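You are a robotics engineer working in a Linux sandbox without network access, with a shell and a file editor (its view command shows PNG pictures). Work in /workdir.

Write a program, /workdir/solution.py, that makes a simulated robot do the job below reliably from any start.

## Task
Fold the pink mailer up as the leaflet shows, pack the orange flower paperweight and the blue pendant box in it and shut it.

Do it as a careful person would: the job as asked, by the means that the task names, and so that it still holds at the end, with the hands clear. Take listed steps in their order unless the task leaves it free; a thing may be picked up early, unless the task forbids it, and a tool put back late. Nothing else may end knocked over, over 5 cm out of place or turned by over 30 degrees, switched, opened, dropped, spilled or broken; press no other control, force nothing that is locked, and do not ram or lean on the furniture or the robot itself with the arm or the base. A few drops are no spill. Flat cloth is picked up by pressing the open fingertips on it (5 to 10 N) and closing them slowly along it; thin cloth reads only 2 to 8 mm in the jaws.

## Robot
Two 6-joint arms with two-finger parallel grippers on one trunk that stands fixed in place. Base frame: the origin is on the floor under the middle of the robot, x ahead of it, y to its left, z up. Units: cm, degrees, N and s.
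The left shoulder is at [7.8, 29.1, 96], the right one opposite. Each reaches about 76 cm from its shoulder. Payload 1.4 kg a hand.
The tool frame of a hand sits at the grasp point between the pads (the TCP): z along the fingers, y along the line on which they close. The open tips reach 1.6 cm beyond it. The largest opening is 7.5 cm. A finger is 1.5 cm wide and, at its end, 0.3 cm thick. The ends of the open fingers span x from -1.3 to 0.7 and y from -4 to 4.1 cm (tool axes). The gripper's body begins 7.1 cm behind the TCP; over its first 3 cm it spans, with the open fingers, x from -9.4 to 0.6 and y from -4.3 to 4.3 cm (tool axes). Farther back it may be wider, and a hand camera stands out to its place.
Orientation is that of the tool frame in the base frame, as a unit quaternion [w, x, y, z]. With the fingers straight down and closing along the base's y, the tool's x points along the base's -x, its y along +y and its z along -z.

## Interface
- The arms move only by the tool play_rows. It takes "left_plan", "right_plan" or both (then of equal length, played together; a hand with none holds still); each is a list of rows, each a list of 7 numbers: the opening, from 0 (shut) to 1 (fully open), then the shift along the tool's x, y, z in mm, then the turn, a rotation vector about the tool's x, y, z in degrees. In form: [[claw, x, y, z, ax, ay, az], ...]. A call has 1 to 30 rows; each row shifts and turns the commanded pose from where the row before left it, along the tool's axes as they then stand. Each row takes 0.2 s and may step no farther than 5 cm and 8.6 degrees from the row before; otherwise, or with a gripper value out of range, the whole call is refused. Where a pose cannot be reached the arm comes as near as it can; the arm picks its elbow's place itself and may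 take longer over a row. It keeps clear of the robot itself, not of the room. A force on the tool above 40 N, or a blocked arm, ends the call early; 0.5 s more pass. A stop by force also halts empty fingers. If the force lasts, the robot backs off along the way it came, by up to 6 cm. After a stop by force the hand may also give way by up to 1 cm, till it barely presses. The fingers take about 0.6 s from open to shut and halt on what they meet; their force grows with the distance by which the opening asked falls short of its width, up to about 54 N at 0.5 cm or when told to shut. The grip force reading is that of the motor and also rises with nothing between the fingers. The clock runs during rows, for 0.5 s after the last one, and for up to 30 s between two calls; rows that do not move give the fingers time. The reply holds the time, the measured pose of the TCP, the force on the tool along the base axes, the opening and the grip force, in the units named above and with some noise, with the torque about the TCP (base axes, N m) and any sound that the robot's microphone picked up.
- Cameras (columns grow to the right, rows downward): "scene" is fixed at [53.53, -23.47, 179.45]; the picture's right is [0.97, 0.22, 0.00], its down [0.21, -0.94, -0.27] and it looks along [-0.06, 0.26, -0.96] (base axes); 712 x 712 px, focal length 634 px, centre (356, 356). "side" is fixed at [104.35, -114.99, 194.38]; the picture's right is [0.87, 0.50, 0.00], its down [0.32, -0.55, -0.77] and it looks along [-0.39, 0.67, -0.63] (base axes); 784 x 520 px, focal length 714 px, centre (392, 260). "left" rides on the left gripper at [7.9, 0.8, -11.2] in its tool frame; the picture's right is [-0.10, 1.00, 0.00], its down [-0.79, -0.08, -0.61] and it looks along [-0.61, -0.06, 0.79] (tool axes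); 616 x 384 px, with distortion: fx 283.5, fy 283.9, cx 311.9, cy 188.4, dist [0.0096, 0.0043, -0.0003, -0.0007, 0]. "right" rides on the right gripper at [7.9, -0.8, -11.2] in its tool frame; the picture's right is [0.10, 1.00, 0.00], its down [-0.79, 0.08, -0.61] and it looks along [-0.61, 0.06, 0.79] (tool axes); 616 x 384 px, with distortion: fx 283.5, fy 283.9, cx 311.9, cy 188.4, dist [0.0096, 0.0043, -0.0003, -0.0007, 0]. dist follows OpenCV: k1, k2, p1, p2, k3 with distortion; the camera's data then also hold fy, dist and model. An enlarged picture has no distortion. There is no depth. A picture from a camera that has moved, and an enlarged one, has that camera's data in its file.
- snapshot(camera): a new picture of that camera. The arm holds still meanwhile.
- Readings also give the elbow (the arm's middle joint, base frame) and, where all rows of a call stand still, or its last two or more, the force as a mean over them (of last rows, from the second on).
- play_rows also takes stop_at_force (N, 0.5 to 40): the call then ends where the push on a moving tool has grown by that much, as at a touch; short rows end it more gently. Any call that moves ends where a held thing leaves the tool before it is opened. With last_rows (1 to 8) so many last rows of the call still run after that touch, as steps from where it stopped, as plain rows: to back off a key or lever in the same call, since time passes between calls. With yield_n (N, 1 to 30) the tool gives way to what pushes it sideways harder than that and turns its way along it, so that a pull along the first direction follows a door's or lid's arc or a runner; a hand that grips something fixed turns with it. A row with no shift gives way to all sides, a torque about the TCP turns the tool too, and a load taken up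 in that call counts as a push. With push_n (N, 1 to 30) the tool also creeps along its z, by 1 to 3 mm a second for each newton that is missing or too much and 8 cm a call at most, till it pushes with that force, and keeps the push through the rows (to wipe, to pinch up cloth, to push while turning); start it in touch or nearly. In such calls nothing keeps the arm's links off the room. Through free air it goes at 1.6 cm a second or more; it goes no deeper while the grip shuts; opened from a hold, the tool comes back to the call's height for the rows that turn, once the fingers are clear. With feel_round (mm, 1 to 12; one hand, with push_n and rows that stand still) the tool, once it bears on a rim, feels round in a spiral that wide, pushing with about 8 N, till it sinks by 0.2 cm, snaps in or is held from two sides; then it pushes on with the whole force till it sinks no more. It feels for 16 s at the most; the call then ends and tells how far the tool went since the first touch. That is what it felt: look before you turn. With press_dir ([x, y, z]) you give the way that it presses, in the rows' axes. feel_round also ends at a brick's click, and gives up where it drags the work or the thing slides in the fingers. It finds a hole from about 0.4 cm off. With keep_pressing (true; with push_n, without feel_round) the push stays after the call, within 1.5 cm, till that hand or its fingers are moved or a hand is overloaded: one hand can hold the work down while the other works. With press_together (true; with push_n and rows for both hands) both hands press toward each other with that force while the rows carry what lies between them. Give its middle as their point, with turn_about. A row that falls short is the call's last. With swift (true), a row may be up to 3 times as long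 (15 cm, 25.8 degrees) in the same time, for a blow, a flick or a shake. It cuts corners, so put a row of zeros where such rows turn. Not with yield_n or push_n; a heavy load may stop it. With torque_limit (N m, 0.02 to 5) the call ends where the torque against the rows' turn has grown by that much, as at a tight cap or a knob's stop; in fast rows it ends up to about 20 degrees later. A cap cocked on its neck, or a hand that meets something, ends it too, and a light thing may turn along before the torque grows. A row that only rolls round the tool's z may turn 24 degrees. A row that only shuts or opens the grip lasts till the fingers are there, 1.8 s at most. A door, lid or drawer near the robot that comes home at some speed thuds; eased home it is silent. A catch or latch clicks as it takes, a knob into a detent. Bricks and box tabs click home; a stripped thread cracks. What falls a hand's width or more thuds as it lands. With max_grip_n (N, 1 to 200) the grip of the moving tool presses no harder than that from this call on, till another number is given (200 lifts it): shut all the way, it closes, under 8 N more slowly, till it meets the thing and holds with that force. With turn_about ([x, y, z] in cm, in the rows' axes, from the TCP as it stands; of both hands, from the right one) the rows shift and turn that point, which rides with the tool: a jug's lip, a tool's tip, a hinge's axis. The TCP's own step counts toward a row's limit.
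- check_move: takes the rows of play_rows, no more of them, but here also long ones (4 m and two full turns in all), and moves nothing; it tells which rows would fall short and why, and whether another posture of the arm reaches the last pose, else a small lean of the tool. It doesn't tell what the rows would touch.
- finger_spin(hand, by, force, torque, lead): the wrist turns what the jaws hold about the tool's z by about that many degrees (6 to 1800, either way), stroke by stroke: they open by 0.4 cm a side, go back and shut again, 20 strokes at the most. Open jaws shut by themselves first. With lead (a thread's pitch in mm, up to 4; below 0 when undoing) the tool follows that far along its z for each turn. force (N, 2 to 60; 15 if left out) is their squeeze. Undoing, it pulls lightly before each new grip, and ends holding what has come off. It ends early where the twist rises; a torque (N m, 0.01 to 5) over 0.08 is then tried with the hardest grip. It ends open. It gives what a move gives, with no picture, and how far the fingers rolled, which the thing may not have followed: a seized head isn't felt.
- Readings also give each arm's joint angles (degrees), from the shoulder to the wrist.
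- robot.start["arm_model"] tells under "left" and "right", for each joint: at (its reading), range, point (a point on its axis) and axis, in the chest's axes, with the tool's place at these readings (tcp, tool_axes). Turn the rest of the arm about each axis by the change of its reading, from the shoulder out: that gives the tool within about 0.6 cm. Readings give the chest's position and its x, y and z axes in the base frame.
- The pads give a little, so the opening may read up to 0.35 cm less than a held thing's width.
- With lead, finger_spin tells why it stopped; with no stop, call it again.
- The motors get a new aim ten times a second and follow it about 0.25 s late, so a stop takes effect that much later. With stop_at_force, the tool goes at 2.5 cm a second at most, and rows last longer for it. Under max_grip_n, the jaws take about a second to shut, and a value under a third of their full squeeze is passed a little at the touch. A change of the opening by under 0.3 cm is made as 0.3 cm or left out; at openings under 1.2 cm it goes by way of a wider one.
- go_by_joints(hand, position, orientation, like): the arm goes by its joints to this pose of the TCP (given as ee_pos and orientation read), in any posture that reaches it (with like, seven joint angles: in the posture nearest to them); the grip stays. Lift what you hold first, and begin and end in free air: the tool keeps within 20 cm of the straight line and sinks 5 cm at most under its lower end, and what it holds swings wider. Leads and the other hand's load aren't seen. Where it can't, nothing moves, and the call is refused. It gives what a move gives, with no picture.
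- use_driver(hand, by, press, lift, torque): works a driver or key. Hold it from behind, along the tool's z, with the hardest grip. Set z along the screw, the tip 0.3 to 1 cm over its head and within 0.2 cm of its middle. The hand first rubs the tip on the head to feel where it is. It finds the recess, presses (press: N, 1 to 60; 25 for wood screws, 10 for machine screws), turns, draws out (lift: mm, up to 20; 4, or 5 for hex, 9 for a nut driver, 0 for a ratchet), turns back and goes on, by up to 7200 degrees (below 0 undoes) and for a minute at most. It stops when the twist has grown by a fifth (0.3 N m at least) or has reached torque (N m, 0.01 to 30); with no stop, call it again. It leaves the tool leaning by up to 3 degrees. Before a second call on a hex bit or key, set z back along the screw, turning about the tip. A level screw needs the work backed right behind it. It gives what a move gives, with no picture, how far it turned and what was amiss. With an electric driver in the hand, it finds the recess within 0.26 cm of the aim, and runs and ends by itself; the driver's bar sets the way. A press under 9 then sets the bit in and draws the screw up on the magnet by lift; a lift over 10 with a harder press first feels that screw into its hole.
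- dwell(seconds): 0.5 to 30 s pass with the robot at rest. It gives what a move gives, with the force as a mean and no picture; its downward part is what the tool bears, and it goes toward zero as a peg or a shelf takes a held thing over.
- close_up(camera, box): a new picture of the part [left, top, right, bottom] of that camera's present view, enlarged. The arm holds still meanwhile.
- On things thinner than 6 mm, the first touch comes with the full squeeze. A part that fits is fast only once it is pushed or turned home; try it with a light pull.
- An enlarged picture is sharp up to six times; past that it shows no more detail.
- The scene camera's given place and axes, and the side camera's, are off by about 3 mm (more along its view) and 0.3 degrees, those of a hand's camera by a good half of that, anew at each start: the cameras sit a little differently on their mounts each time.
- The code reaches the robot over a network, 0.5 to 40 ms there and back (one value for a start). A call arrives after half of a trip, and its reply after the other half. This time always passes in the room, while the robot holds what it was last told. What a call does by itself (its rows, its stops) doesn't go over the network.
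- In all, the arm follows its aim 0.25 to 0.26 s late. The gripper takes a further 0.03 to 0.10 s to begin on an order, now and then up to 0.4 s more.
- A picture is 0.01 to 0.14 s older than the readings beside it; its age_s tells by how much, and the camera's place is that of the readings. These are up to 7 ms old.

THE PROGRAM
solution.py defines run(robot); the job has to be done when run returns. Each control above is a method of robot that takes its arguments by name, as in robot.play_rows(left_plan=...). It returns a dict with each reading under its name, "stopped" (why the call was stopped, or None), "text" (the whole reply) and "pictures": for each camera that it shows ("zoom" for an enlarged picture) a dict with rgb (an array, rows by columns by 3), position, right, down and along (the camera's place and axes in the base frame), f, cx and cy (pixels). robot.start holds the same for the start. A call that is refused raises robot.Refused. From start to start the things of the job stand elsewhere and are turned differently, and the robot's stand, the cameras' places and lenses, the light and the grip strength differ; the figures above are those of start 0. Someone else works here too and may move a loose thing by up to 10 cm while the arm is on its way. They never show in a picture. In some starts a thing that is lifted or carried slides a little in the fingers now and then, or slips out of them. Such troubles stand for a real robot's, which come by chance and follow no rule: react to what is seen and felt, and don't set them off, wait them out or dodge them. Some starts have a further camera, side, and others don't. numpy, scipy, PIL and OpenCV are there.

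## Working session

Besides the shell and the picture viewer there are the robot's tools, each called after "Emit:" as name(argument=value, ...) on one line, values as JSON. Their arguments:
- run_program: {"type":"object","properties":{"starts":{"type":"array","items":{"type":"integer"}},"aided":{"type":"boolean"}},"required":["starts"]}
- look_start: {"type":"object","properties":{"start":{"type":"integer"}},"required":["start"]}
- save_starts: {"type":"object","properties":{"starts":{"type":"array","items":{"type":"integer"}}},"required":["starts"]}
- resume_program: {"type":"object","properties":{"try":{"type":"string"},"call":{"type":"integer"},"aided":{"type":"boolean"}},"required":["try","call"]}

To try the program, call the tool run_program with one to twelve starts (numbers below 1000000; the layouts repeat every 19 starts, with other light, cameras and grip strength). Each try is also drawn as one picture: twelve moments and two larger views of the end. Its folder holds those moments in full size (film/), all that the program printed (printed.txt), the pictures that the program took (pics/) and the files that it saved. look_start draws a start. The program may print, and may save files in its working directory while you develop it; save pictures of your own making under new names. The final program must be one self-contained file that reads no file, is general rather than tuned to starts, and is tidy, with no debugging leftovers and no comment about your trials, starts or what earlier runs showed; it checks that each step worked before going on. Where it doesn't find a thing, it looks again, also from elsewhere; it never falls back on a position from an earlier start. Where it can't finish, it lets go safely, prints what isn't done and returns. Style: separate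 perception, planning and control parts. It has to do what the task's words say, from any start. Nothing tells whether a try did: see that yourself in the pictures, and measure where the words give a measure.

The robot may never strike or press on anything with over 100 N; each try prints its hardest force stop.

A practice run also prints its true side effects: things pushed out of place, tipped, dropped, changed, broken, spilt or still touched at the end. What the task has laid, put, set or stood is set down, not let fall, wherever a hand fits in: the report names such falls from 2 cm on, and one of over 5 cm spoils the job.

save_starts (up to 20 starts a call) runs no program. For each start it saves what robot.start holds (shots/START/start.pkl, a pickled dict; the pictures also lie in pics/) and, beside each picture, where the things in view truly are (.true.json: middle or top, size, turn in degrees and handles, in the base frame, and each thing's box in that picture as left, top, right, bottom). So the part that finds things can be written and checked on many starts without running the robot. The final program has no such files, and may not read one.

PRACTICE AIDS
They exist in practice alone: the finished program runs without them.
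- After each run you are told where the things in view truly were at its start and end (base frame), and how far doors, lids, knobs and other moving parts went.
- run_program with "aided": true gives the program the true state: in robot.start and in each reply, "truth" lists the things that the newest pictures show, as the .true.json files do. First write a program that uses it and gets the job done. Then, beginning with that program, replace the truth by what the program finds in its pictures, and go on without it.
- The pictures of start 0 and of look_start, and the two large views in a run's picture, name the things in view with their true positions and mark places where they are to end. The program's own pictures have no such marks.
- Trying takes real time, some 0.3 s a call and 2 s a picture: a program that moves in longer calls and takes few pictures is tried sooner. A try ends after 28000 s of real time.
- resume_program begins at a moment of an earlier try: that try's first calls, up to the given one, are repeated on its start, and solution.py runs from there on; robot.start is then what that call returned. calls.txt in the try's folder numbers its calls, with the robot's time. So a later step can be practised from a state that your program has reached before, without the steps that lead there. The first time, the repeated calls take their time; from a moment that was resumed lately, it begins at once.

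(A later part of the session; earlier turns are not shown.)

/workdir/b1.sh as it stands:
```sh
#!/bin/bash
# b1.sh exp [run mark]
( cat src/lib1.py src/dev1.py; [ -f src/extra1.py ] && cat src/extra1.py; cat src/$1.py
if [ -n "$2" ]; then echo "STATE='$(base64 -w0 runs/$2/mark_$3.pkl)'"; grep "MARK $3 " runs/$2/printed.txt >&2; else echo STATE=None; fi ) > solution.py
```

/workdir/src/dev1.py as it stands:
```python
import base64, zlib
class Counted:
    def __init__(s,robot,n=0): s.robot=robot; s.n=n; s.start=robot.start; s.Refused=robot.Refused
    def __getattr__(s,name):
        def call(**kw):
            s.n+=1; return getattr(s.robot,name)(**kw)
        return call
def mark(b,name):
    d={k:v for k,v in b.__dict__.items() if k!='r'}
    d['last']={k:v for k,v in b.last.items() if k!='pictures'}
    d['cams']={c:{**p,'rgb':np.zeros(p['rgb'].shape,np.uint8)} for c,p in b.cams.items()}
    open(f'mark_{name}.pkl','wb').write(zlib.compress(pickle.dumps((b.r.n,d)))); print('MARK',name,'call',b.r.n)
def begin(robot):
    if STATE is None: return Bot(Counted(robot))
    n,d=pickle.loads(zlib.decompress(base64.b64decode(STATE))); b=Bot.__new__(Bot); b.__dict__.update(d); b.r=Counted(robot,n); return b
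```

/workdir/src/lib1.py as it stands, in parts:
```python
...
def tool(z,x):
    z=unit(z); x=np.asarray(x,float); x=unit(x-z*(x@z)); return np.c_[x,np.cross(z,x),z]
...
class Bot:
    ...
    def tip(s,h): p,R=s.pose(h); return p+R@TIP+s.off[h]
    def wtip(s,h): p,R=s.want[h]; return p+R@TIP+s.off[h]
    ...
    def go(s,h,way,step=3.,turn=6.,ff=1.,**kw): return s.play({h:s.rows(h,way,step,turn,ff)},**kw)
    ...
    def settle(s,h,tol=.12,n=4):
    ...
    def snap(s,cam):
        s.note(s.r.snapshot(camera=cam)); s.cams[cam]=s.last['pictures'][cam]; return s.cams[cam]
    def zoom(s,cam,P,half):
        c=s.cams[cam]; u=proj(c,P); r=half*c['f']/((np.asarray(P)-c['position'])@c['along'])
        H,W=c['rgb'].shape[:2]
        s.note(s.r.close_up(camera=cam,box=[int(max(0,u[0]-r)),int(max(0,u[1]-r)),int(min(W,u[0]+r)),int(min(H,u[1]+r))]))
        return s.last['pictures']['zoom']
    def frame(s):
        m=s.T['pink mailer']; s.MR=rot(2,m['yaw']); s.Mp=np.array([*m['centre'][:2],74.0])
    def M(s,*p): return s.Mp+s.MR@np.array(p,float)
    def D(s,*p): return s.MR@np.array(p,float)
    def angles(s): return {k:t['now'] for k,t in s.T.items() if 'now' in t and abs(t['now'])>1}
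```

Emit:
resume_program(try="009_start8", call=23, aided=true)

```text
start 8: the program ran to its end; ended at 168 s after 31 calls; force stops 0; side effects: pm box is still touched; picture: runs/013_start8/film.png
truly, at the start (base frame, cm): pink mailer middle [32.8, 13.3, 74.1], turned -72.0 degrees; orange flower paperweight middle [60.9, -16.5, 76.2], turned 2.0 degrees; pink mailer inside top [33.2, 13.5, 74.3], turned -72.0 degrees; blue pendant box middle [60.5, -6.0, 76.1], turned 7.0 degrees; pink mailer back wall middle [40.3, 15.7, 74.1], turned to -0.0 degrees (shut 90.0, open 0.0); pink mailer left back ear middle [36.9, 25.9, 74.1], turned to 0.0 degrees (shut 90.0, open 0.0); pink mailer left outer wall middle [29.4, 24.3, 74.1], turned to -0.0 degrees (shut 90.0, open 0.0); pink mailer left wall top middle [28.5, 27.1, 74.1], turned to -0.0 degrees (shut 90.0, open 0.0); pink mailer front wall middle [25.4, 11.0, 74.1], turned to 0.0 degrees (shut 90.0, open 0.0); pink mailer left front ear middle [22.3, 21.3, 74.1], turned to -0.0 degrees (shut 90.0, open 0.0); pink mailer left inner wall middle [27.6, 29.9, 74.1], turned to -0.0 degrees (shut 90.0, open 0.0); pink mailer left lid wing middle [44.7, 27.2, 74.1], turned to 0.0 degrees (shut 90.0, open 0.0); pink mailer lid middle [47.6, 18.0, 74.1], turned to -0.0 degrees (shut 90.0, open 0.0); pink mailer right back ear middle [43.4, 5.4, 74.1], turned to 0.0 degrees (shut 90.0, open 0.0); pink mailer right outer wall middle [36.3, 2.4, 74.1], turned to -0.0 degrees (shut 90.0, open 0.0); pink mailer right lid wing middle [50.5, 8.8, 74.1], turned to 0.0 degrees (shut 90.0, open 0.0)
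truly, at the end (base frame, cm): pink mailer middle [33.0, 13.4, 74.1], turned -73.0 degrees; orange flower paperweight middle [60.9, -16.5, 76.2], turned 2.0 degrees; pink mailer inside top [33.4, 13.5, 74.3], turned -73.0 degrees; blue pendant box middle [60.5, -6.0, 76.1], turned 7.0 degrees; pink mailer left back ear middle [37.9, 23.4, 76.4], turned to 98.3 degrees (shut 90.0, open 0.0); pink mailer left outer wall middle [29.6, 24.4, 74.1], turned to 0.0 degrees (shut 90.0, open 0.0); pink mailer left wall top middle [28.8, 27.2, 74.1], turned to 0.0 degrees (shut 90.0, open 0.0); pink mailer right outer wall middle [36.3, 2.4, 74.2], turned to 0.0 degrees (shut 90.0, open 0.0); pink mailer left inner wall middle [27.9, 30.0, 74.1], turned to -0.0 degrees (shut 90.0, open 0.0); pink mailer back wall middle [40.5, 15.6, 74.1], turned to 0.0 degrees (shut 90.0, open 0.0); pink mailer front wall middle [25.6, 11.1, 74.2], turned to 0.0 degrees (shut 90.0, open 0.0); pink mailer left lid wing middle [45.0, 27.1, 74.2], turned to 0.0 degrees (shut 90.0, open 0.0); pink mailer right back ear middle [43.4, 5.3, 74.2], turned to 0.0 degrees (shut 90.0, open 0.0); pink mailer right front ear middle [28.8, 0.9, 74.2], turned to 0.0 degrees (shut 90.0, open 0.0); pink mailer right wall top middle [37.2, -0.5, 74.2], turned to -0.0 degrees (shut 90.0, open 0.0); pink mailer right inner wall middle [38.1, -3.3, 74.2], turned to -0.0 degrees (shut 90.0, open 0.0)
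truly, parts that move: pink mailer back wall turns from 90 (shut) to 0 (open) degrees: -0 at the start, -0 to -0 on the way, 0 at the end; pink mailer left back ear turns from 90 (shut) to 0 (open) degrees: 0 at the start, 0 to 163.9 on the way, 98.3 at the end; pink mailer left outer wall turns from 90 (shut) to 0 (open) degrees: -0 at the start, -0 to -0 on the way, 0 at the end; pink mailer left wall top turns from 90 (shut) to 0 (open) degrees: -0 at the start, -0 to -0 on the way, 0 at the end; pink mailer front wall turns from 90 (shut) to 0 (open) degrees: 0 at the start, 0 to 0 on the way, 0 at the end; pink mailer left front ear turns from 90 (shut) to 0 (open) degrees: -0 at the start, -0 to -0 on the way, -0 at the end; pink mailer left inner wall turns from 90 (shut) to 0 (open) degrees: -0 at the start, -0 to -0 on the way, -0 at the end; pink mailer left lid wing turns from 90 (shut) to 0 (open) degrees: 0 at the start, 0 to 0 on the way, 0 at the end
33.9
11.4
 left t 50.8 tip [36.29 24.92 77.25] err [-0.8  0.8 -0.2] [2.13 1.57 0.37] F [-0.8, 2.3, -2.3] gap 0.0
90: 73.6 rest 40.0 later 37.7 {'left back ear': 37.7}
 left t 71.8 tip [36.82 24.4  77.38] err [-0.27  0.28 -0.07] [0.91 0.3  0.2 ] F [-0.1, 1.3, -3.4] gap 0.0
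90: 80.4 held 81.6 rest 46.7 later 46.7 {'left back ear': 46.7}
 left t 83.6 tip [37.52 22.89 77.12] err [-0.1   0.39 -0.09] [1.04 0.31 0.44] F [-4.9, 1.0, 2.1] gap 0.0
120: 108.1 rest 55.2 later 55.2 {'left back ear': 55.2}
 left t 97.2 tip [37.93 21.5  76.22] err [-0.11  0.28  0.08] [0.48 0.18 0.34] F [-5.6, 1.6, 2.6] gap 0.0
150: 137.8 rest 71.7 later 71.7 {'left back ear': 71.7}
 left t 112.8 tip [37.97 20.8  74.91] err [-0.25  0.15  0.08] [0.32 0.48 0.29] F [-4.1, 2.0, 3.5] gap 0.0
175: 163.4 rest 87.5 later 87.5 {'left back ear': 87.5}
 left t 139.4 tip [37.97 20.66 74.93] err [-0.25  0.01  0.09] [0.11 0.35 0.42] F [-2.8, 0.7, 2.4] gap 0.0
175: 162.9 held 163.9 rest 98.3 later 98.3 {'left back ear': 98.3}
98.3
```

```bash
cd /workdir
cat >> src/extra1.py <<'E'
def lean(b,az,tilt,x):
    """hand leans towards azimuth az of the mailer frame (0=+u, 90=+v)."""
    a,t=np.radians([az,tilt]); return tool(-b.D(np.sin(t)*np.cos(a),np.sin(t)*np.sin(a),np.cos(t)),b.D(*x))
def loc(b,h): return (b.tip(h)-b.Mp)@b.MR
SHORT=lambda k:''.join(w[0].upper() for w in k.split())
def rep(b,tag,h=None,cam=None,P=(0,3,4),half=20):
    if cam: b.zoom(cam,b.M(*P),half)
    m=b.T['pink mailer']; print(tag,loc(b,h) if h else '',{SHORT(k):v for k,v in b.angles().items()},(np.array(m['centre'])-b.Mp)@b.MR,m['yaw'],m['tilt'])
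def hold(b,h,P,R,F=12):
    b.go(h,[(b.M(*P)+[0,0,1.5],R,0,[0,0,0])]); b.go(h,[(b.M(*P),R),(None,None,0,[0,0,-F])],step=.5)
def unhold(b,h,up=3):
    b.go(h,[(None,None,None,[0,0,0]),(b.wtip(h)+[0,0,up],None)],step=1)
def edge_lift(b,h,H,d,r,R,gap=3,F=7,amax=40,da=4):
    """H: point on hinge (mailer frame), d: outward direction, r: flap length"""
    H=b.M(*H,0); d=b.D(*d,0); c=gap/7.5; Z=np.array([0,0,1.]); o=R[:,1]*gap/2*np.sign(-R[:,1]@d) if gap else d*.25
    P=lambda x,z:H+d*x+Z*z+o
    b.go(h,[(P(r+.8,2.5),R,c,[0,0,0]),(P(r+.7,.6),R)]); b.settle(h,n=2)
    b.go(h,[(P(r+.6,0),R),(None,None,c,-1.5*Z),(P(r,0),R),(None,None,c,-F*d-1.5*Z)],step=.3)
    b.go(h,[(P(r*np.cos(a),r*np.sin(a)),R,c,-F*(d*np.cos(a)+Z*np.sin(a))) for a in np.radians(np.arange(da,amax+1,da))])
    rep(b,'lifted'); b.go(h,[(P(r+1,r*.6),R,c,[0,0,0]),(P(r+1.5,1),R)])
E
cat > src/e6.py <<'E'
def run(robot):
    b=begin(robot); b.frame(); b.snap('scene')
    hold(b,'right',(4,-1,.45),lean(b,-25,40,(1,-.4,0)))
    h='left'; v=7.5
    edge_lift(b,h,(-8.5,v),(-1,0),4.72,lean(b,180,25,(0,-1,0)),amax=44)
    R=lean(b,180,56,(0,-1,0))
    b.go(h,[(b.M(-15,v,1.5),R,0),(b.M(-14,v+.7,.45),R)]); b.settle(h,n=2); rep(b,'pre',h)
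    mark(b,'under')
    b.go(h,[(b.M(-12,8.5,.3),R),(b.M(-9.5,8.8,.3),R)],step=.5); rep(b,'in',h,'scene',(-9,8,1),12)
    b.go(h,[(b.M(-9,8.8,1.2),R)],step=.4); rep(b,'up',h)
    b.go(h,[(b.M(-7,8.8,1.2),R)],step=.4); rep(b,'in2',h,'scene',(-9,8,1),12)
    def arc(a,r=4.2,t=.5): a=np.radians(a); return b.M(-7,5.15+r*np.cos(a)+t*np.sin(a),.15+r*np.sin(a)-t*np.cos(a))
    for a0,a1 in ((25,50),(50,75),(75,100)):
        b.go(h,[(arc(a),lean(b,180-(a-25)*.3,56-(a-25)*.1,(0,-1,0))) for a in range(a0+5,a1+1,5)]); rep(b,a1,h,'scene')
    b.go(h,[(arc(60),None)],step=1); rep(b,'back',h,'side')
    mark(b,'K1')
E
./b1.sh e6 008_start8 cal
```

```text
MARK cal call 15
```

Emit:
resume_program(try="008_start8", call=15, aided=true)

```text
start 8: the program ran to its end; ended at 55 s after 25 calls; force stops 0; side effects: pm box is still touched; picture: runs/014_start8/film.png
truly, at the start (base frame, cm): pink mailer middle [32.8, 13.3, 74.1], turned -72.0 degrees; orange flower paperweight middle [60.9, -16.5, 76.2], turned 2.0 degrees; pink mailer inside top [33.2, 13.5, 74.3], turned -72.0 degrees; blue pendant box middle [60.5, -6.0, 76.1], turned 7.0 degrees; pink mailer back wall middle [40.3, 15.7, 74.1], turned to -0.0 degrees (shut 90.0, open 0.0); pink mailer left back ear middle [36.9, 25.9, 74.1], turned to 0.0 degrees (shut 90.0, open 0.0); pink mailer left outer wall middle [29.4, 24.3, 74.1], turned to -0.0 degrees (shut 90.0, open 0.0); pink mailer left wall top middle [28.5, 27.1, 74.1], turned to -0.0 degrees (shut 90.0, open 0.0); pink mailer front wall middle [25.4, 11.0, 74.1], turned to 0.0 degrees (shut 90.0, open 0.0); pink mailer left front ear middle [22.3, 21.3, 74.1], turned to -0.0 degrees (shut 90.0, open 0.0); pink mailer left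 inner wall middle [27.6, 29.9, 74.1], turned to -0.0 degrees (shut 90.0, open 0.0); pink mailer left lid wing middle [44.7, 27.2, 74.1], turned to 0.0 degrees (shut 90.0, open 0.0); pink mailer lid middle [47.6, 18.0, 74.1], turned to -0.0 degrees (shut 90.0, open 0.0); pink mailer right back ear middle [43.4, 5.4, 74.1], turned to 0.0 degrees (shut 90.0, open 0.0); pink mailer right outer wall middle [36.3, 2.4, 74.1], turned to -0.0 degrees (shut 90.0, open 0.0); pink mailer right lid wing middle [50.5, 8.8, 74.1], turned to 0.0 degrees (shut 90.0, open 0.0)
truly, at the end (base frame, cm): pink mailer middle [33.0, 13.3, 74.1], turned -74.0 degrees; orange flower paperweight middle [60.9, -16.5, 76.2], turned 2.0 degrees; pink mailer inside top [33.4, 13.4, 74.3], turned -74.0 degrees; blue pendant box middle [60.5, -6.0, 76.1], turned 7.0 degrees; pink mailer left back ear middle [37.4, 25.8, 74.2], turned to 0.0 degrees (shut 90.0, open 0.0); pink mailer right outer wall middle [36.3, 2.3, 74.2], turned to 0.0 degrees (shut 90.0, open 0.0); pink mailer front wall middle [25.6, 11.1, 74.2], turned to 0.0 degrees (shut 90.0, open 0.0); pink mailer right front ear middle [28.7, 0.9, 74.2], turned to 0.0 degrees (shut 90.0, open 0.0); pink mailer left outer wall middle [29.8, 24.3, 74.2], turned to 0.0 degrees (shut 90.0, open 0.0); pink mailer right wall top middle [37.1, -0.6, 74.2], turned to -0.0 degrees (shut 90.0, open 0.0); pink mailer back wall middle [40.5, 15.5, 74.2], turned to 0.0 degrees (shut 90.0, open 0.0); pink mailer left wall top middle [29.0, 27.2, 74.2], turned to 0.0 degrees (shut 90.0, open 0.0); pink mailer left lid wing middle [45.2, 26.9, 74.2], turned to 0.0 degrees (shut 90.0, open 0.0); pink mailer right back ear middle [43.4, 5.2, 74.2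], turned to 0.0 degrees (shut 90.0, open 0.0); pink mailer left inner wall middle [28.2, 30.0, 74.2], turned to -0.0 degrees (shut 90.0, open 0.0); pink mailer right inner wall middle [37.9, -3.4, 74.2], turned to -0.0 degrees (shut 90.0, open 0.0)
truly, parts that move: pink mailer back wall turns from 90 (shut) to 0 (open) degrees: -0 at the start, -0 to -0 on the way, 0 at the end; pink mailer left back ear turns from 90 (shut) to 0 (open) degrees: 0 at the start, 0 to 0.4 on the way, 0 at the end; pink mailer left outer wall turns from 90 (shut) to 0 (open) degrees: -0 at the start, -0 to -0 on the way, 0 at the end; pink mailer left wall top turns from 90 (shut) to 0 (open) degrees: -0 at the start, -0 to -0 on the way, 0 at the end; pink mailer front wall turns from 90 (shut) to 0 (open) degrees: 0 at the start, 0 to 0 on the way, 0 at the end; pink mailer left front ear turns from 90 (shut) to 0 (open) degrees: -0 at the start, -0 to -0 on the way, 0 at the end; pink mailer left inner wall turns from 90 (shut) to 0 (open) degrees: -0 at the start, -0 to -0 on the way, -0 at the end; pink mailer left lid wing turns from 90 (shut) to 0 (open) degrees: 0 at the start, 0 to 0 on the way, 0 at the end
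lifted  {} [0.06 0.19 0.1 ] -74.0 0
pre [-13.88   8.15   0.32] {} [0.06 0.19 0.1 ] -74.0 0
MARK under call 27
in [-9.7   8.15  0.2 ] {} [0.06 0.19 0.1 ] -74.0 0
up [-9.15  8.26  0.87] {} [0.06 0.19 0.1 ] -74.0 0
in2 [-7.15  8.24  1.03] {} [0.06 0.19 0.1 ] -74.0 0
TEXT ['the left forearm leant on something, up to 5 N']
50 [-7.01  8.31  3.09] {} [0.06 0.19 0.1 ] -74.0 0
75 [-7.    6.86  3.97] {} [0.06 0.19 0.1 ] -74.0 0
100 [-6.96  5.04  4.33] {} [0.06 0.19 0.1 ] -74.0 0
TEXT ['the left forearm leant on something, up to 19 N', 'stops so far: 1', 'stopped in row 3 (left hand): the arm was blocked; the commanded pose is now the measured one']
back [-7.    6.22  4.17] {} [0.06 0.19 0.1 ] -74.0 0
MARK K1 call 40
```

```bash
cd /workdir && cat src/lib1.py && cat b1.sh
```

```text
import numpy as np, cv2, pickle, time
from scipy.spatial.transform import Rotation as Rot
np.set_printoptions(precision=2,suppress=True,linewidth=200)
def q2R(q): return Rot.from_quat([q[1],q[2],q[3],q[0]]).as_matrix()
def rv(v): return cv2.Rodrigues(np.radians(np.asarray(v,float)))[0]
def logR(R): return np.degrees(Rot.from_matrix(R).as_rotvec())
def unit(v): v=np.asarray(v,float); return v/np.linalg.norm(v)
def rot(axis,deg):
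    a=np.radians(deg); c,s=np.cos(a),np.sin(a)
    if axis==0: return np.array([[1,0,0],[0,c,-s],[0,s,c]])
    if axis==1: return np.array([[c,0,s],[0,1,0],[-s,0,c]])
    return np.array([[c,-s,0],[s,c,0],[0,0,1]])
DOWN=np.diag([-1.,1,-1])
def tool(z,x):
    z=unit(z); x=np.asarray(x,float); x=unit(x-z*(x@z)); return np.c_[x,np.cross(z,x),z]
def proj(p,P):
    d=np.asarray(P,float)-p['position']; z=d@p['along']
    return np.stack([p['cx']+p['f']*(d@p['right'])/z,p['cy']+p.get('fy',p['f'])*(d@p['down'])/z],-1)
SIDE={'left':1,'right':-1}
LIM=np.array([[-148,173],[-88,118],[2,175],[-88,88],[2,178],[-118,118.]])
BAND=np.array([.3,1.05,.9,.7,.65,.6])
KP=np.array([80,80,80,10,10,10.])
def fk(h,q,jac=False):
    sy=SIDE[h]; P=[np.array([6,30*sy,96.])]; A=[np.array([0,0,-sy])]
    R=rot(2,-sy*q[0]); P.append(P[0]+R[:,0]*2); A+= [R[:,1]]*3
    R=R@rot(1,q[1]); P.append(P[1]+R[:,2]*26.4)
    R=R@rot(1,q[2]); P.append(P[2]+R@[-6,0,24.5])
    R=R@rot(1,q[3]); P.append(P[3]+R[:,2]*7.4); A.append(-sy*R[:,0])
    R=R@rot(0,-sy*(q[4]-90)); P.append(P[4]); A.append(-sy*R[:,2])
    R=R@rot(2,-sy*q[5]); p=P[4]+R@[4.4,0,16.63]
    if not jac: return p,R
    A=np.array(A); P=np.array(P)
    return p,R,np.r_[np.cross(A,p-P).T*np.pi/180,A.T],P
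def ik(h,p,R):
    sy=SIDE[h]; w=p-R@[4.4,0,16.63]-[6,30*sy,96]
    az=np.degrees(np.arctan2(w[1],w[0])); M=rot(2,-az)@R; z=M[:,2]
    pitch=np.degrees(np.arctan2(z[0],z[2]))%360; a5=np.degrees(np.arcsin(np.clip(-z[1],-1,1)))
    N=rot(0,-a5)@rot(1,-pitch)@M; a6=np.degrees(np.arctan2(N[1,0],N[0,0]))
    r=np.hypot(w[0],w[1])-2-7.4*np.sin(np.radians(pitch)); zz=w[2]-7.4*np.cos(np.radians(pitch))
    L1,L2=26.4,np.hypot(6,24.5); c=(r*r+zz*zz-L1*L1-L2*L2)/(2*L1*L2)
    e=np.arccos(np.clip(c,-1,1)); q2=np.degrees(np.arctan2(r,zz)-np.arctan2(L2*np.sin(e),L1+L2*np.cos(e))); q3=np.degrees(e+np.arctan2(6,24.5))
    q=np.array([-sy*az,q2,q3,pitch-q2-q3,90-sy*a5,-sy*a6])
    return q,min((q-LIM[:,0]).min(),(LIM[:,1]-q).min(),np.degrees(e) if c<1 else (1-c)*100)
def joints(r,h): return np.array(r[h+'_joint angles'])[[0,1,3,4,5,6]]
TIP=np.array([-.1,0,1.6])
class Bot:
    def __init__(s,robot):
        s.r=robot; s.last=robot.start; s.cmd={}; s.claw={}; s.cams=dict(robot.start.get('pictures',{})); s.want={}; s.dir={}; s.off={h:np.zeros(3) for h in SIDE}; s.T={}; s.dq={h:np.zeros(6) for h in SIDE}; s.load={h:np.zeros(3) for h in SIDE}
        for h in SIDE:
            s.cmd[h]=s.pose(h); s.claw[h]=min(1,s.last[h+'_finger_gap']/7.5); s.want[h]=s.pose(h); s.dir[h]=np.zeros(6)
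        s.note(robot.start)
    def note(s,r):
        s.last={**s.last,**r}
        for t in r.get('truth',[]): s.T[t['name'].replace('pink mailer ','')]=t
        return r
    def raw(s,h): return np.array(s.last[h+'_ee_pos']),q2R(s.last[h+'_orientation'])
    def pose(s,h): return fk(h,ik(h,*s.raw(h))[0]+s.dq[h])
    def tip(s,h): p,R=s.pose(h); return p+R@TIP+s.off[h]
    def wtip(s,h): p,R=s.want[h]; return p+R@TIP+s.off[h]
    def row(s,h,p1,R1,c):
        p,R=s.cmd[h]; d=logR(R.T@R1); t=R.T@(p1-p)
        k=min(1,8.5/max(1e-9,np.linalg.norm(d)),4.95/max(1e-9,np.linalg.norm(t)))
        s.cmd[h]=(p+R@t*k,R@rv(d*k)); return [float(x) for x in (c,*(t*10*k),*(d*k))]
    def rows(s,h,way,step=3.,turn=6.,ff=1.):
        p,R=s.want[h]; c=s.claw[h]; out=[]; q=ik(h,p,R)[0]; p=p+R@TIP
        for w in way:
            p1=p if w[0] is None else np.asarray(w[0],float)-s.off[h]; R1=R if w[1] is None else w[1]
            c=c if len(w)<3 or w[2] is None else w[2]
            F0=s.load[h]; F1=s.load[h]=F0 if len(w)<4 else np.asarray(w[3],float)
            d=logR(R.T@R1); n=max(1,int(np.ceil(max(np.linalg.norm(p1-p)/step,np.linalg.norm(d)/turn,np.linalg.norm(F1-F0)/4)-1e-6)))
            for k in range(1,n+1):
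                Rk=R@rv(d*k/n); pk=p+(p1-p)*k/n-Rk@TIP
                qk,m=ik(h,pk,Rk)
                if m<0: print('UNREACHABLE',h,pk,qk)
                s.dir[h]=np.clip(s.dir[h]+(qk-q)/.15,-1,1); q=qk
                J=fk(h,q,True)[2]; F=F0+(F1-F0)*k/n; tau=(J[:3].T@F*180/np.pi+J[3:].T@np.cross(Rk@TIP,F))/100
                out.append(s.row(h,*fk(h,q-s.dq[h]+ff*BAND*s.dir[h]+np.degrees(tau/KP)),c))
            p,R=p1,R1
        s.want[h]=(p-R@TIP,R); s.claw[h]=c
        return out
    def play(s,plans,**kw):
        n=max(len(v) for v in plans.values())
        plans={h:v+[[s.claw[h],0,0,0,0,0,0]]*(n-len(v)) for h,v in plans.items()}
        for k in range(0,n,30):
            s.note(s.r.play_rows(**{h+'_plan':v[k:k+30] for h,v in plans.items()},**kw))
            ex=[l for l in s.last['text'].split('\n') if not l.startswith(('left_','right_','chest','time_s','left joints','right joints'))]
            if ex: print('TEXT',ex)
            if s.last['stopped']:
                for h in plans: s.cmd[h]=s.raw(h); s.want[h]=s.pose(h); s.load[h]=np.zeros(3)
                break
        return s.last
    def go(s,h,way,step=3.,turn=6.,ff=1.,**kw): return s.play({h:s.rows(h,way,step,turn,ff)},**kw)
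    def both(s,l,r,step=3.,turn=6.,**kw): return s.play({'left':s.rows('left',l,step,turn),'right':s.rows('right',r,step,turn)},**kw)
    def settle(s,h,tol=.12,n=4):
        for _ in range(n):
            if np.linalg.norm(s.tip(h)-s.wtip(h))<tol: break
            qm=ik(h,*s.pose(h))[0]; e=ik(h,*s.want[h])[0]-qm; qm=qm-s.dq[h]; qc=ik(h,*s.cmd[h])[0]
            for j in range(6):
                if abs(e[j])<[.08,.1,.1,.2,.2,.5][j]: continue
                held=(qc[j]-qm[j])*np.sign(e[j])
                qc[j]=qm[j]+e[j]+np.sign(e[j])*max(held,BAND[j]*.7); s.dir[h][j]=np.sign(e[j])
            s.play({h:[s.row(h,*fk(h,qc),s.claw[h])]})
    def show(s,h,tag=''):
        p,R=s.pose(h); c,C=s.want[h]
        print(tag,h,'t',s.last['time_s'],'tip',s.tip(h),'err',s.tip(h)-s.wtip(h),logR(R@C.T),'F',s.last[h+'_ft_force'],'gap',s.last[h+'_finger_gap'])
    def snap(s,cam):
        s.note(s.r.snapshot(camera=cam)); s.cams[cam]=s.last['pictures'][cam]; return s.cams[cam]
    def zoom(s,cam,P,half):
        c=s.cams[cam]; u=proj(c,P); r=half*c['f']/((np.asarray(P)-c['position'])@c['along'])
        H,W=c['rgb'].shape[:2]
        s.note(s.r.close_up(camera=cam,box=[int(max(0,u[0]-r)),int(max(0,u[1]-r)),int(min(W,u[0]+r)),int(min(H,u[1]+r))]))
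        return s.last['pictures']['zoom']
    def frame(s):
        m=s.T['pink mailer']; s.MR=rot(2,m['yaw']); s.Mp=np.array([*m['centre'][:2],74.0])
    def M(s,*p): return s.Mp+s.MR@np.array(p,float)
    def D(s,*p): return s.MR@np.array(p,float)
    def angles(s): return {k:t['now'] for k,t in s.T.items() if 'now' in t and abs(t['now'])>1}
#!/bin/bash
# b1.sh exp [run mark]
( cat src/lib1.py src/dev1.py; [ -f src/extra1.py ] && cat src/extra1.py; cat src/$1.py
if [ -n "$2" ]; then echo "STATE='$(base64 -w0 runs/$2/mark_$3.pkl)'"; grep "MARK $3 " runs/$2/printed.txt >&2; else echo STATE=None; fi ) > solution.py
```

```bash
cd /workdir && cat src/extra1.py src/dev1.py && ls src tools runs && cat tools/mont.py
```

```text
def mirror(P): return [(-u,v) for u,v in P[::-1]]
def sym(P): return P+mirror(P)
EAR=[(8.5,5.5),(12.83,5.5),(13.22,5.92),(13.22,8.67),(10.8,10.07),(8.5,10.25)]
PANELS={'base':(None,None,None,sym([(8.83,-5.15),(8.83,5.15)])),
 'front':('base',(0,-5.15),(-1,0),sym([(0,-9.3),(.55,-9.45),(.93,-9.85),(1.07,-10.37),(8.5,-10.37),(8.5,-5.15)])[:-1]),
 'back':('base',(0,5.15),(1,0),sym([(8.5,5.15),(8.5,10.46)])),
 'lid':('back',(0,10.46),(1,0),sym([(7.74,10.46),(7.74,20.42)])),
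 'tuck':('lid',(0,20.42),(1,0),sym([(7.24,20.42),(7.24,22.86),(7.07,23.7),(6.6,24.42),(5.88,24.89),(5.04,25.06)]))}
for s_,n_ in ((1,'R'),(-1,'L')):
    f_=(lambda P:P) if s_>0 else mirror
    PANELS['fear'+n_]=('front',(8.49*s_,0),(0,-s_),f_([(u,-v) for u,v in EAR[::-1]]))
    PANELS['bear'+n_]=('back',(8.49*s_,0),(0,-s_),f_(EAR))
    PANELS['outer'+n_]=('base',(8.83*s_,0),(0,-s_),f_([(8.83,-5.15),(9.4,-5.28),(14.12,-5.28),(14.12,5.28),(9.4,5.28),(8.83,5.15)]))
    PANELS['top'+n_]=('outer'+n_,(14.12*s_,0),(0,-s_),f_([(14.12,-4.9),(14.81,-4.87),(14.81,4.87),(14.12,4.9)]))
    PANELS['inner'+n_]=('top'+n_,(14.81*s_,0),(0,-s_),f_([(14.81,-4.87),(19.88,-4.56),(19.88,-.95),(20.2,-.8),(20.2,.8),(19.88,.95),(19.88,4.56),(14.81,4.87)]))
    PANELS['wing'+n_]=('lid',(7.7*s_,0),(0,-s_),f_([(7.74,10.7),(8.5,10.85),(9.15,11.2),(9.85,11.8),(10.6,12.6),(12.08,14.96),(12.08,18.2),(7.74,19.75)]))
def panel_frames(ang):
    F={}
    for n,(par,piv,ax,_) in PANELS.items():
        if par is None: F[n]=(np.eye(3),np.array([0,0,.15])); continue
        R,t=F[par]; r=rv(np.array([*ax,0])*ang.get(n,0)); c=np.array([*piv,0.])
        F[n]=(R@r,t+R@(c-r@c))
    return F
def undist(p):
    if 'dist' not in p: return p
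    K=np.array([[p['f'],0,p['cx']],[0,p['fy'],p['cy']],[0,0,1]])
    return {**{k:v for k,v in p.items() if k!='dist'},'rgb':cv2.undistort(p['rgb'],K,np.array(p['dist']))}
def pinkness(rgb):
    f=rgb.astype(np.float32)+2; return (f[...,0]-f[...,1])/f[...,0]-np.maximum(0,f[...,1]-f[...,2])/f[...,0]*1.5
def moved(p,x,c):
    R=rv(x[3:]); return {**p,'position':c+x[:3]+R@(p['position']-c),**{k:R@p[k] for k in ('right','down','along')}}
def flat_samples():
    from itertools import chain
    S=20; m=np.zeros((45*S,45*S),np.uint8)
    for n,P in PANELS.items(): cv2.fillPoly(m,[np.round((np.array(P[3])+[22,15])*S).astype(np.int32)],1)
    pts=[];nr=[]
    for n,P in PANELS.items():
        P=np.array(P[3])
        for a,b in zip(P,np.roll(P,-1,0)):
            L=np.linalg.norm(b-a); k=max(1,int(L/.4)); d=(b-a)/L; nn=np.array([d[1],-d[0]])
            for t in (np.arange(k)+.5)/k:
                x=a+t*(b-a)
                if not any(m[tuple(np.round((x+nn*e+[22,15])*S).astype(int)[::-1])] for e in (.15,.4,.8)): pts.append([*x,.3]); nr.append([*nn,0])
    return np.array(pts),np.array(nr)
def fit_flat(p,Mp,MR,c,x0=None):
    p=undist(p); pts,nr=flat_samples(); P=Mp+pts@MR.T; N=nr@MR.T
    pk=cv2.GaussianBlur(pinkness(p['rgb']),(0,0),.8); lum=p['rgb'].max(-1).astype(np.float32); H,W=pk.shape
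    x=np.zeros(6) if x0 is None else x0.copy()
    for L in (30,30,20,12,8,5,4,4):
        q=moved(p,x,c); low=((q['position']-P)*N).sum(1)>0; Pz=P-np.outer(low,[0,0,.0])
        uv=proj(q,Pz); n=proj(q,Pz+N*.05)-uv; tt=proj(q,Pz+np.cross(N,[0,0,1])*.05)-uv; n2=tt[:,::-1]*[1,-1]; n=n2*np.sign((n2*n).sum(1))[:,None]; n/=np.linalg.norm(n,axis=1)[:,None]
        t=np.arange(-L-3,L+3.1,.5); S=(uv[:,None]+t[None,:,None]*n[:,None]).astype(np.float32)
        a=cv2.remap(pk,S[...,0],S[...,1],1,borderValue=np.nan); l=cv2.remap(lum,S[...,0],S[...,1],1)
        g=np.nan_to_num(a[:,4:-8]-a[:,8:-4])*((l[:,12:]>.6*l[:,:-12])&(a[:,:-12]>.15)&(a[:,12:]<.13))
        k=g.argmax(1); ok=(g.max(1)>.06)&((Pz-q['position'])@q['along']>3); d=t[k+6]
        J=np.stack([((proj(moved(p,x+np.eye(6)[i]*.01,c),Pz)-uv)*n).sum(1)/.01 for i in range(6)],1)[ok]; r=d[ok]; dx=np.zeros(6)
        for _ in range(8):
            w=1/(1+((r-J@dx)/max(.7,L/5))**2); Wp=np.diag([1,1,1,.1,.1,.1])
            dx=np.linalg.solve(J.T@(J*w[:,None])+Wp,J.T@(w*r)-Wp@x)
        x+=dx
    return x,ok.sum(),np.median(np.abs(r-J@dx)),proj(moved(p,x,c),P)
def aim(az,tilt,roll=0):
    """fingers lean: point towards azimuth az by tilt from straight down; roll 0: camera on the near side."""
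    return rot(2,az)@rot(1,-tilt)@DOWN@rot(2,roll)
def azim(h,p): return np.degrees(np.arctan2(p[1]-30*SIDE[h],p[0]-6))
def calib(b,h,poses):
    A=[];y=[]
    for p,R in poses:
        b.go(h,[(p,R),(None,None),(None,None)]); c=b.snap(h); p,R=b.raw(h); tip=p+R@TIP
        x,n,e,_=fit_flat(c,b.Mp,b.MR,tip); q=ik(h,p,R)[0]; J=fk(h,q,True)[2]; J[:3]+=np.cross(J[3:].T,R@TIP).T*np.pi/180
        W=np.array([1,1,1,.2,.2,.2]); A.append(J*W[:,None]); y.append(x*W); print(h,x,n,e,np.linalg.solve(J,x))
    A=np.vstack(A);y=np.concatenate(y); b.dq[h]=np.linalg.solve(A.T@A+1e-4*np.eye(6),A.T@y); print(b.dq[h],np.abs(y-A@b.dq[h]).max())
    b.want[h]=fk(h,ik(h,*b.want[h])[0]+b.dq[h])
def lean(b,az,tilt,x):
    """hand leans towards azimuth az of the mailer frame (0=+u, 90=+v)."""
    a,t=np.radians([az,tilt]); return tool(-b.D(np.sin(t)*np.cos(a),np.sin(t)*np.sin(a),np.cos(t)),b.D(*x))
def loc(b,h): return (b.tip(h)-b.Mp)@b.MR
SHORT=lambda k:''.join(w[0].upper() for w in k.split())
def rep(b,tag,h=None,cam=None,P=(0,3,4),half=20):
    if cam: b.zoom(cam,b.M(*P),half)
    m=b.T['pink mailer']; print(tag,loc(b,h) if h else '',{SHORT(k):v for k,v in b.angles().items()},(np.array(m['centre'])-b.Mp)@b.MR,m['yaw'],m['tilt'])
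def hold(b,h,P,R,F=12):
    b.go(h,[(b.M(*P)+[0,0,1.5],R,0,[0,0,0])]); b.go(h,[(b.M(*P),R),(None,None,0,[0,0,-F])],step=.5)
def unhold(b,h,up=3):
    b.go(h,[(None,None,None,[0,0,0]),(b.wtip(h)+[0,0,up],None)],step=1)
def edge_lift(b,h,H,d,r,R,gap=3,F=7,amax=40,da=4):
    """H: point on hinge (mailer frame), d: outward direction, r: flap length"""
    H=b.M(*H,0); d=b.D(*d,0); c=gap/7.5; Z=np.array([0,0,1.]); o=R[:,1]*gap/2*np.sign(-R[:,1]@d) if gap else d*.25
    P=lambda x,z:H+d*x+Z*z+o
    b.go(h,[(P(r+.8,2.5),R,c,[0,0,0]),(P(r+.7,.6),R)]); b.settle(h,n=2)
    b.go(h,[(P(r+.6,0),R),(None,None,c,-1.5*Z),(P(r,0),R),(None,None,c,-F*d-1.5*Z)],step=.3)
    b.go(h,[(P(r*np.cos(a),r*np.sin(a)),R,c,-F*(d*np.cos(a)+Z*np.sin(a))) for a in np.radians(np.arange(da,amax+1,da))])
    rep(b,'lifted'); b.go(h,[(P(r+1,r*.6),R,c,[0,0,0]),(P(r+1.5,1),R)])
import base64, zlib
class Counted:
    def __init__(s,robot,n=0): s.robot=robot; s.n=n; s.start=robot.start; s.Refused=robot.Refused
    def __getattr__(s,name):
        def call(**kw):
            s.n+=1; return getattr(s.robot,name)(**kw)
        return call
def mark(b,name):
    d={k:v for k,v in b.__dict__.items() if k!='r'}
    d['last']={k:v for k,v in b.last.items() if k!='pictures'}
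    d['cams']={c:{**p,'rgb':np.zeros(p['rgb'].shape,np.uint8)} for c,p in b.cams.items()}
    open(f'mark_{name}.pkl','wb').write(zlib.compress(pickle.dumps((b.r.n,d)))); print('MARK',name,'call',b.r.n)
def begin(robot):
    if STATE is None: return Bot(Counted(robot))
    n,d=pickle.loads(zlib.decompress(base64.b64decode(STATE))); b=Bot.__new__(Bot); b.__dict__.update(d); b.r=Counted(robot,n); return b
runs:
002_start1
003_start9
004_start18
004_start9
005_start9
006_start9
007_start9
008_start8
009_start8
010_start8
011_start8
012_start8
013_start8
014_start8

src:
dev1.py
e1.py
e2.py
e3.py
e4.py
e5.py
e6.py
extra1.py
kin0.py
lib0.py
lib1.py

tools:
a1.py
a2.py
a3.py
a4.py
mont.py
topdown.py
import sys,cv2,glob,numpy as np
# mont.py out cols size files...
out,cols,size=sys.argv[1],int(sys.argv[2]),int(sys.argv[3]); fs=sys.argv[4:]
ims=[]
for f in fs:
    im=cv2.imread(f); k=size/max(im.shape[:2]); im=cv2.resize(im,None,fx=k,fy=k,interpolation=cv2.INTER_AREA)
    cv2.putText(im,f.split('/')[-1][:-4],(3,14),0,.5,(0,255,255),1); ims.append(im)
H=max(i.shape[0] for i in ims); W=max(i.shape[1] for i in ims)
ims=[np.pad(i,((0,H-i.shape[0]),(0,W-i.shape[1]),(0,0))) for i in ims]
while len(ims)%cols: ims.append(ims[0]*0)
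cv2.imwrite(out,np.vstack([np.hstack(ims[k:k+cols]) for k in range(0,len(ims),cols)]))
```

```bash
cd /workdir && cat src/e6.py && cat runs/014_start8/printed.txt | cut -c1-300 && ls runs/014_start8 runs/014_start8/pics runs/014_start8/film start0/pics
```

```text
def run(robot):
    b=begin(robot); b.frame(); b.snap('scene')
    hold(b,'right',(4,-1,.45),lean(b,-25,40,(1,-.4,0)))
    h='left'; v=7.5
    edge_lift(b,h,(-8.5,v),(-1,0),4.72,lean(b,180,25,(0,-1,0)),amax=44)
    R=lean(b,180,56,(0,-1,0))
    b.go(h,[(b.M(-15,v,1.5),R,0),(b.M(-14,v+.7,.45),R)]); b.settle(h,n=2); rep(b,'pre',h)
    mark(b,'under')
    b.go(h,[(b.M(-12,8.5,.3),R),(b.M(-9.5,8.8,.3),R)],step=.5); rep(b,'in',h,'scene',(-9,8,1),12)
    b.go(h,[(b.M(-9,8.8,1.2),R)],step=.4); rep(b,'up',h)
    b.go(h,[(b.M(-7,8.8,1.2),R)],step=.4); rep(b,'in2',h,'scene',(-9,8,1),12)
    def arc(a,r=4.2,t=.5): a=np.radians(a); return b.M(-7,5.15+r*np.cos(a)+t*np.sin(a),.15+r*np.sin(a)-t*np.cos(a))
    for a0,a1 in ((25,50),(50,75),(75,100)):
        b.go(h,[(arc(a),lean(b,180-(a-25)*.3,56-(a-25)*.1,(0,-1,0))) for a in range(a0+5,a1+1,5)]); rep(b,a1,h,'scene')
    b.go(h,[(arc(60),None)],step=1); rep(b,'back',h,'side')
    mark(b,'K1')
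lifted  {} [0.06 0.19 0.1 ] -74.0 0
pre [-13.88   8.15   0.32] {} [0.06 0.19 0.1 ] -74.0 0
MARK under call 27
in [-9.7   8.15  0.2 ] {} [0.06 0.19 0.1 ] -74.0 0
up [-9.15  8.26  0.87] {} [0.06 0.19 0.1 ] -74.0 0
in2 [-7.15  8.24  1.03] {} [0.06 0.19 0.1 ] -74.0 0
TEXT ['the left forearm leant on something, up to 5 N']
50 [-7.01  8.31  3.09] {} [0.06 0.19 0.1 ] -74.0 0
75 [-7.    6.86  3.97] {} [0.06 0.19 0.1 ] -74.0 0
100 [-6.96  5.04  4.33] {} [0.06 0.19 0.1 ] -74.0 0
TEXT ['the left forearm leant on something, up to 19 N', 'stops so far: 1', 'stopped in row 3 (left hand): the arm was blocked; the commanded pose is now the measured one']
back [-7.    6.22  4.17] {} [0.06 0.19 0.1 ] -74.0 0
MARK K1 call 40
runs/014_start8:
calls.txt
film
film.png
mark_K1.pkl
mark_under.pkl
pics
printed.txt
solution.py

runs/014_start8/film:
00_26s.png
01_26s.png
02_26s.png
03_33s.png
04_33s.png
05_39s.png
06_39s.png
07_46s.png
08_46s.png
09_52s.png
10_52s.png
11_55s.png

runs/014_start8/pics:
021_right.json
021_right.png
022_scene.json
022_scene.png
038_zoom.json
038_zoom.png
041_zoom.json
041_zoom.png
043_zoom.json
043_zoom.png
046_zoom.json
046_zoom.png
048_zoom.json
048_zoom.png
050_zoom.json
050_zoom.png

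start0/pics:
000_left.json
000_left.png
000_right.json
000_right.png
000_scene.json
000_scene.png
000_side.json
000_side.png
```

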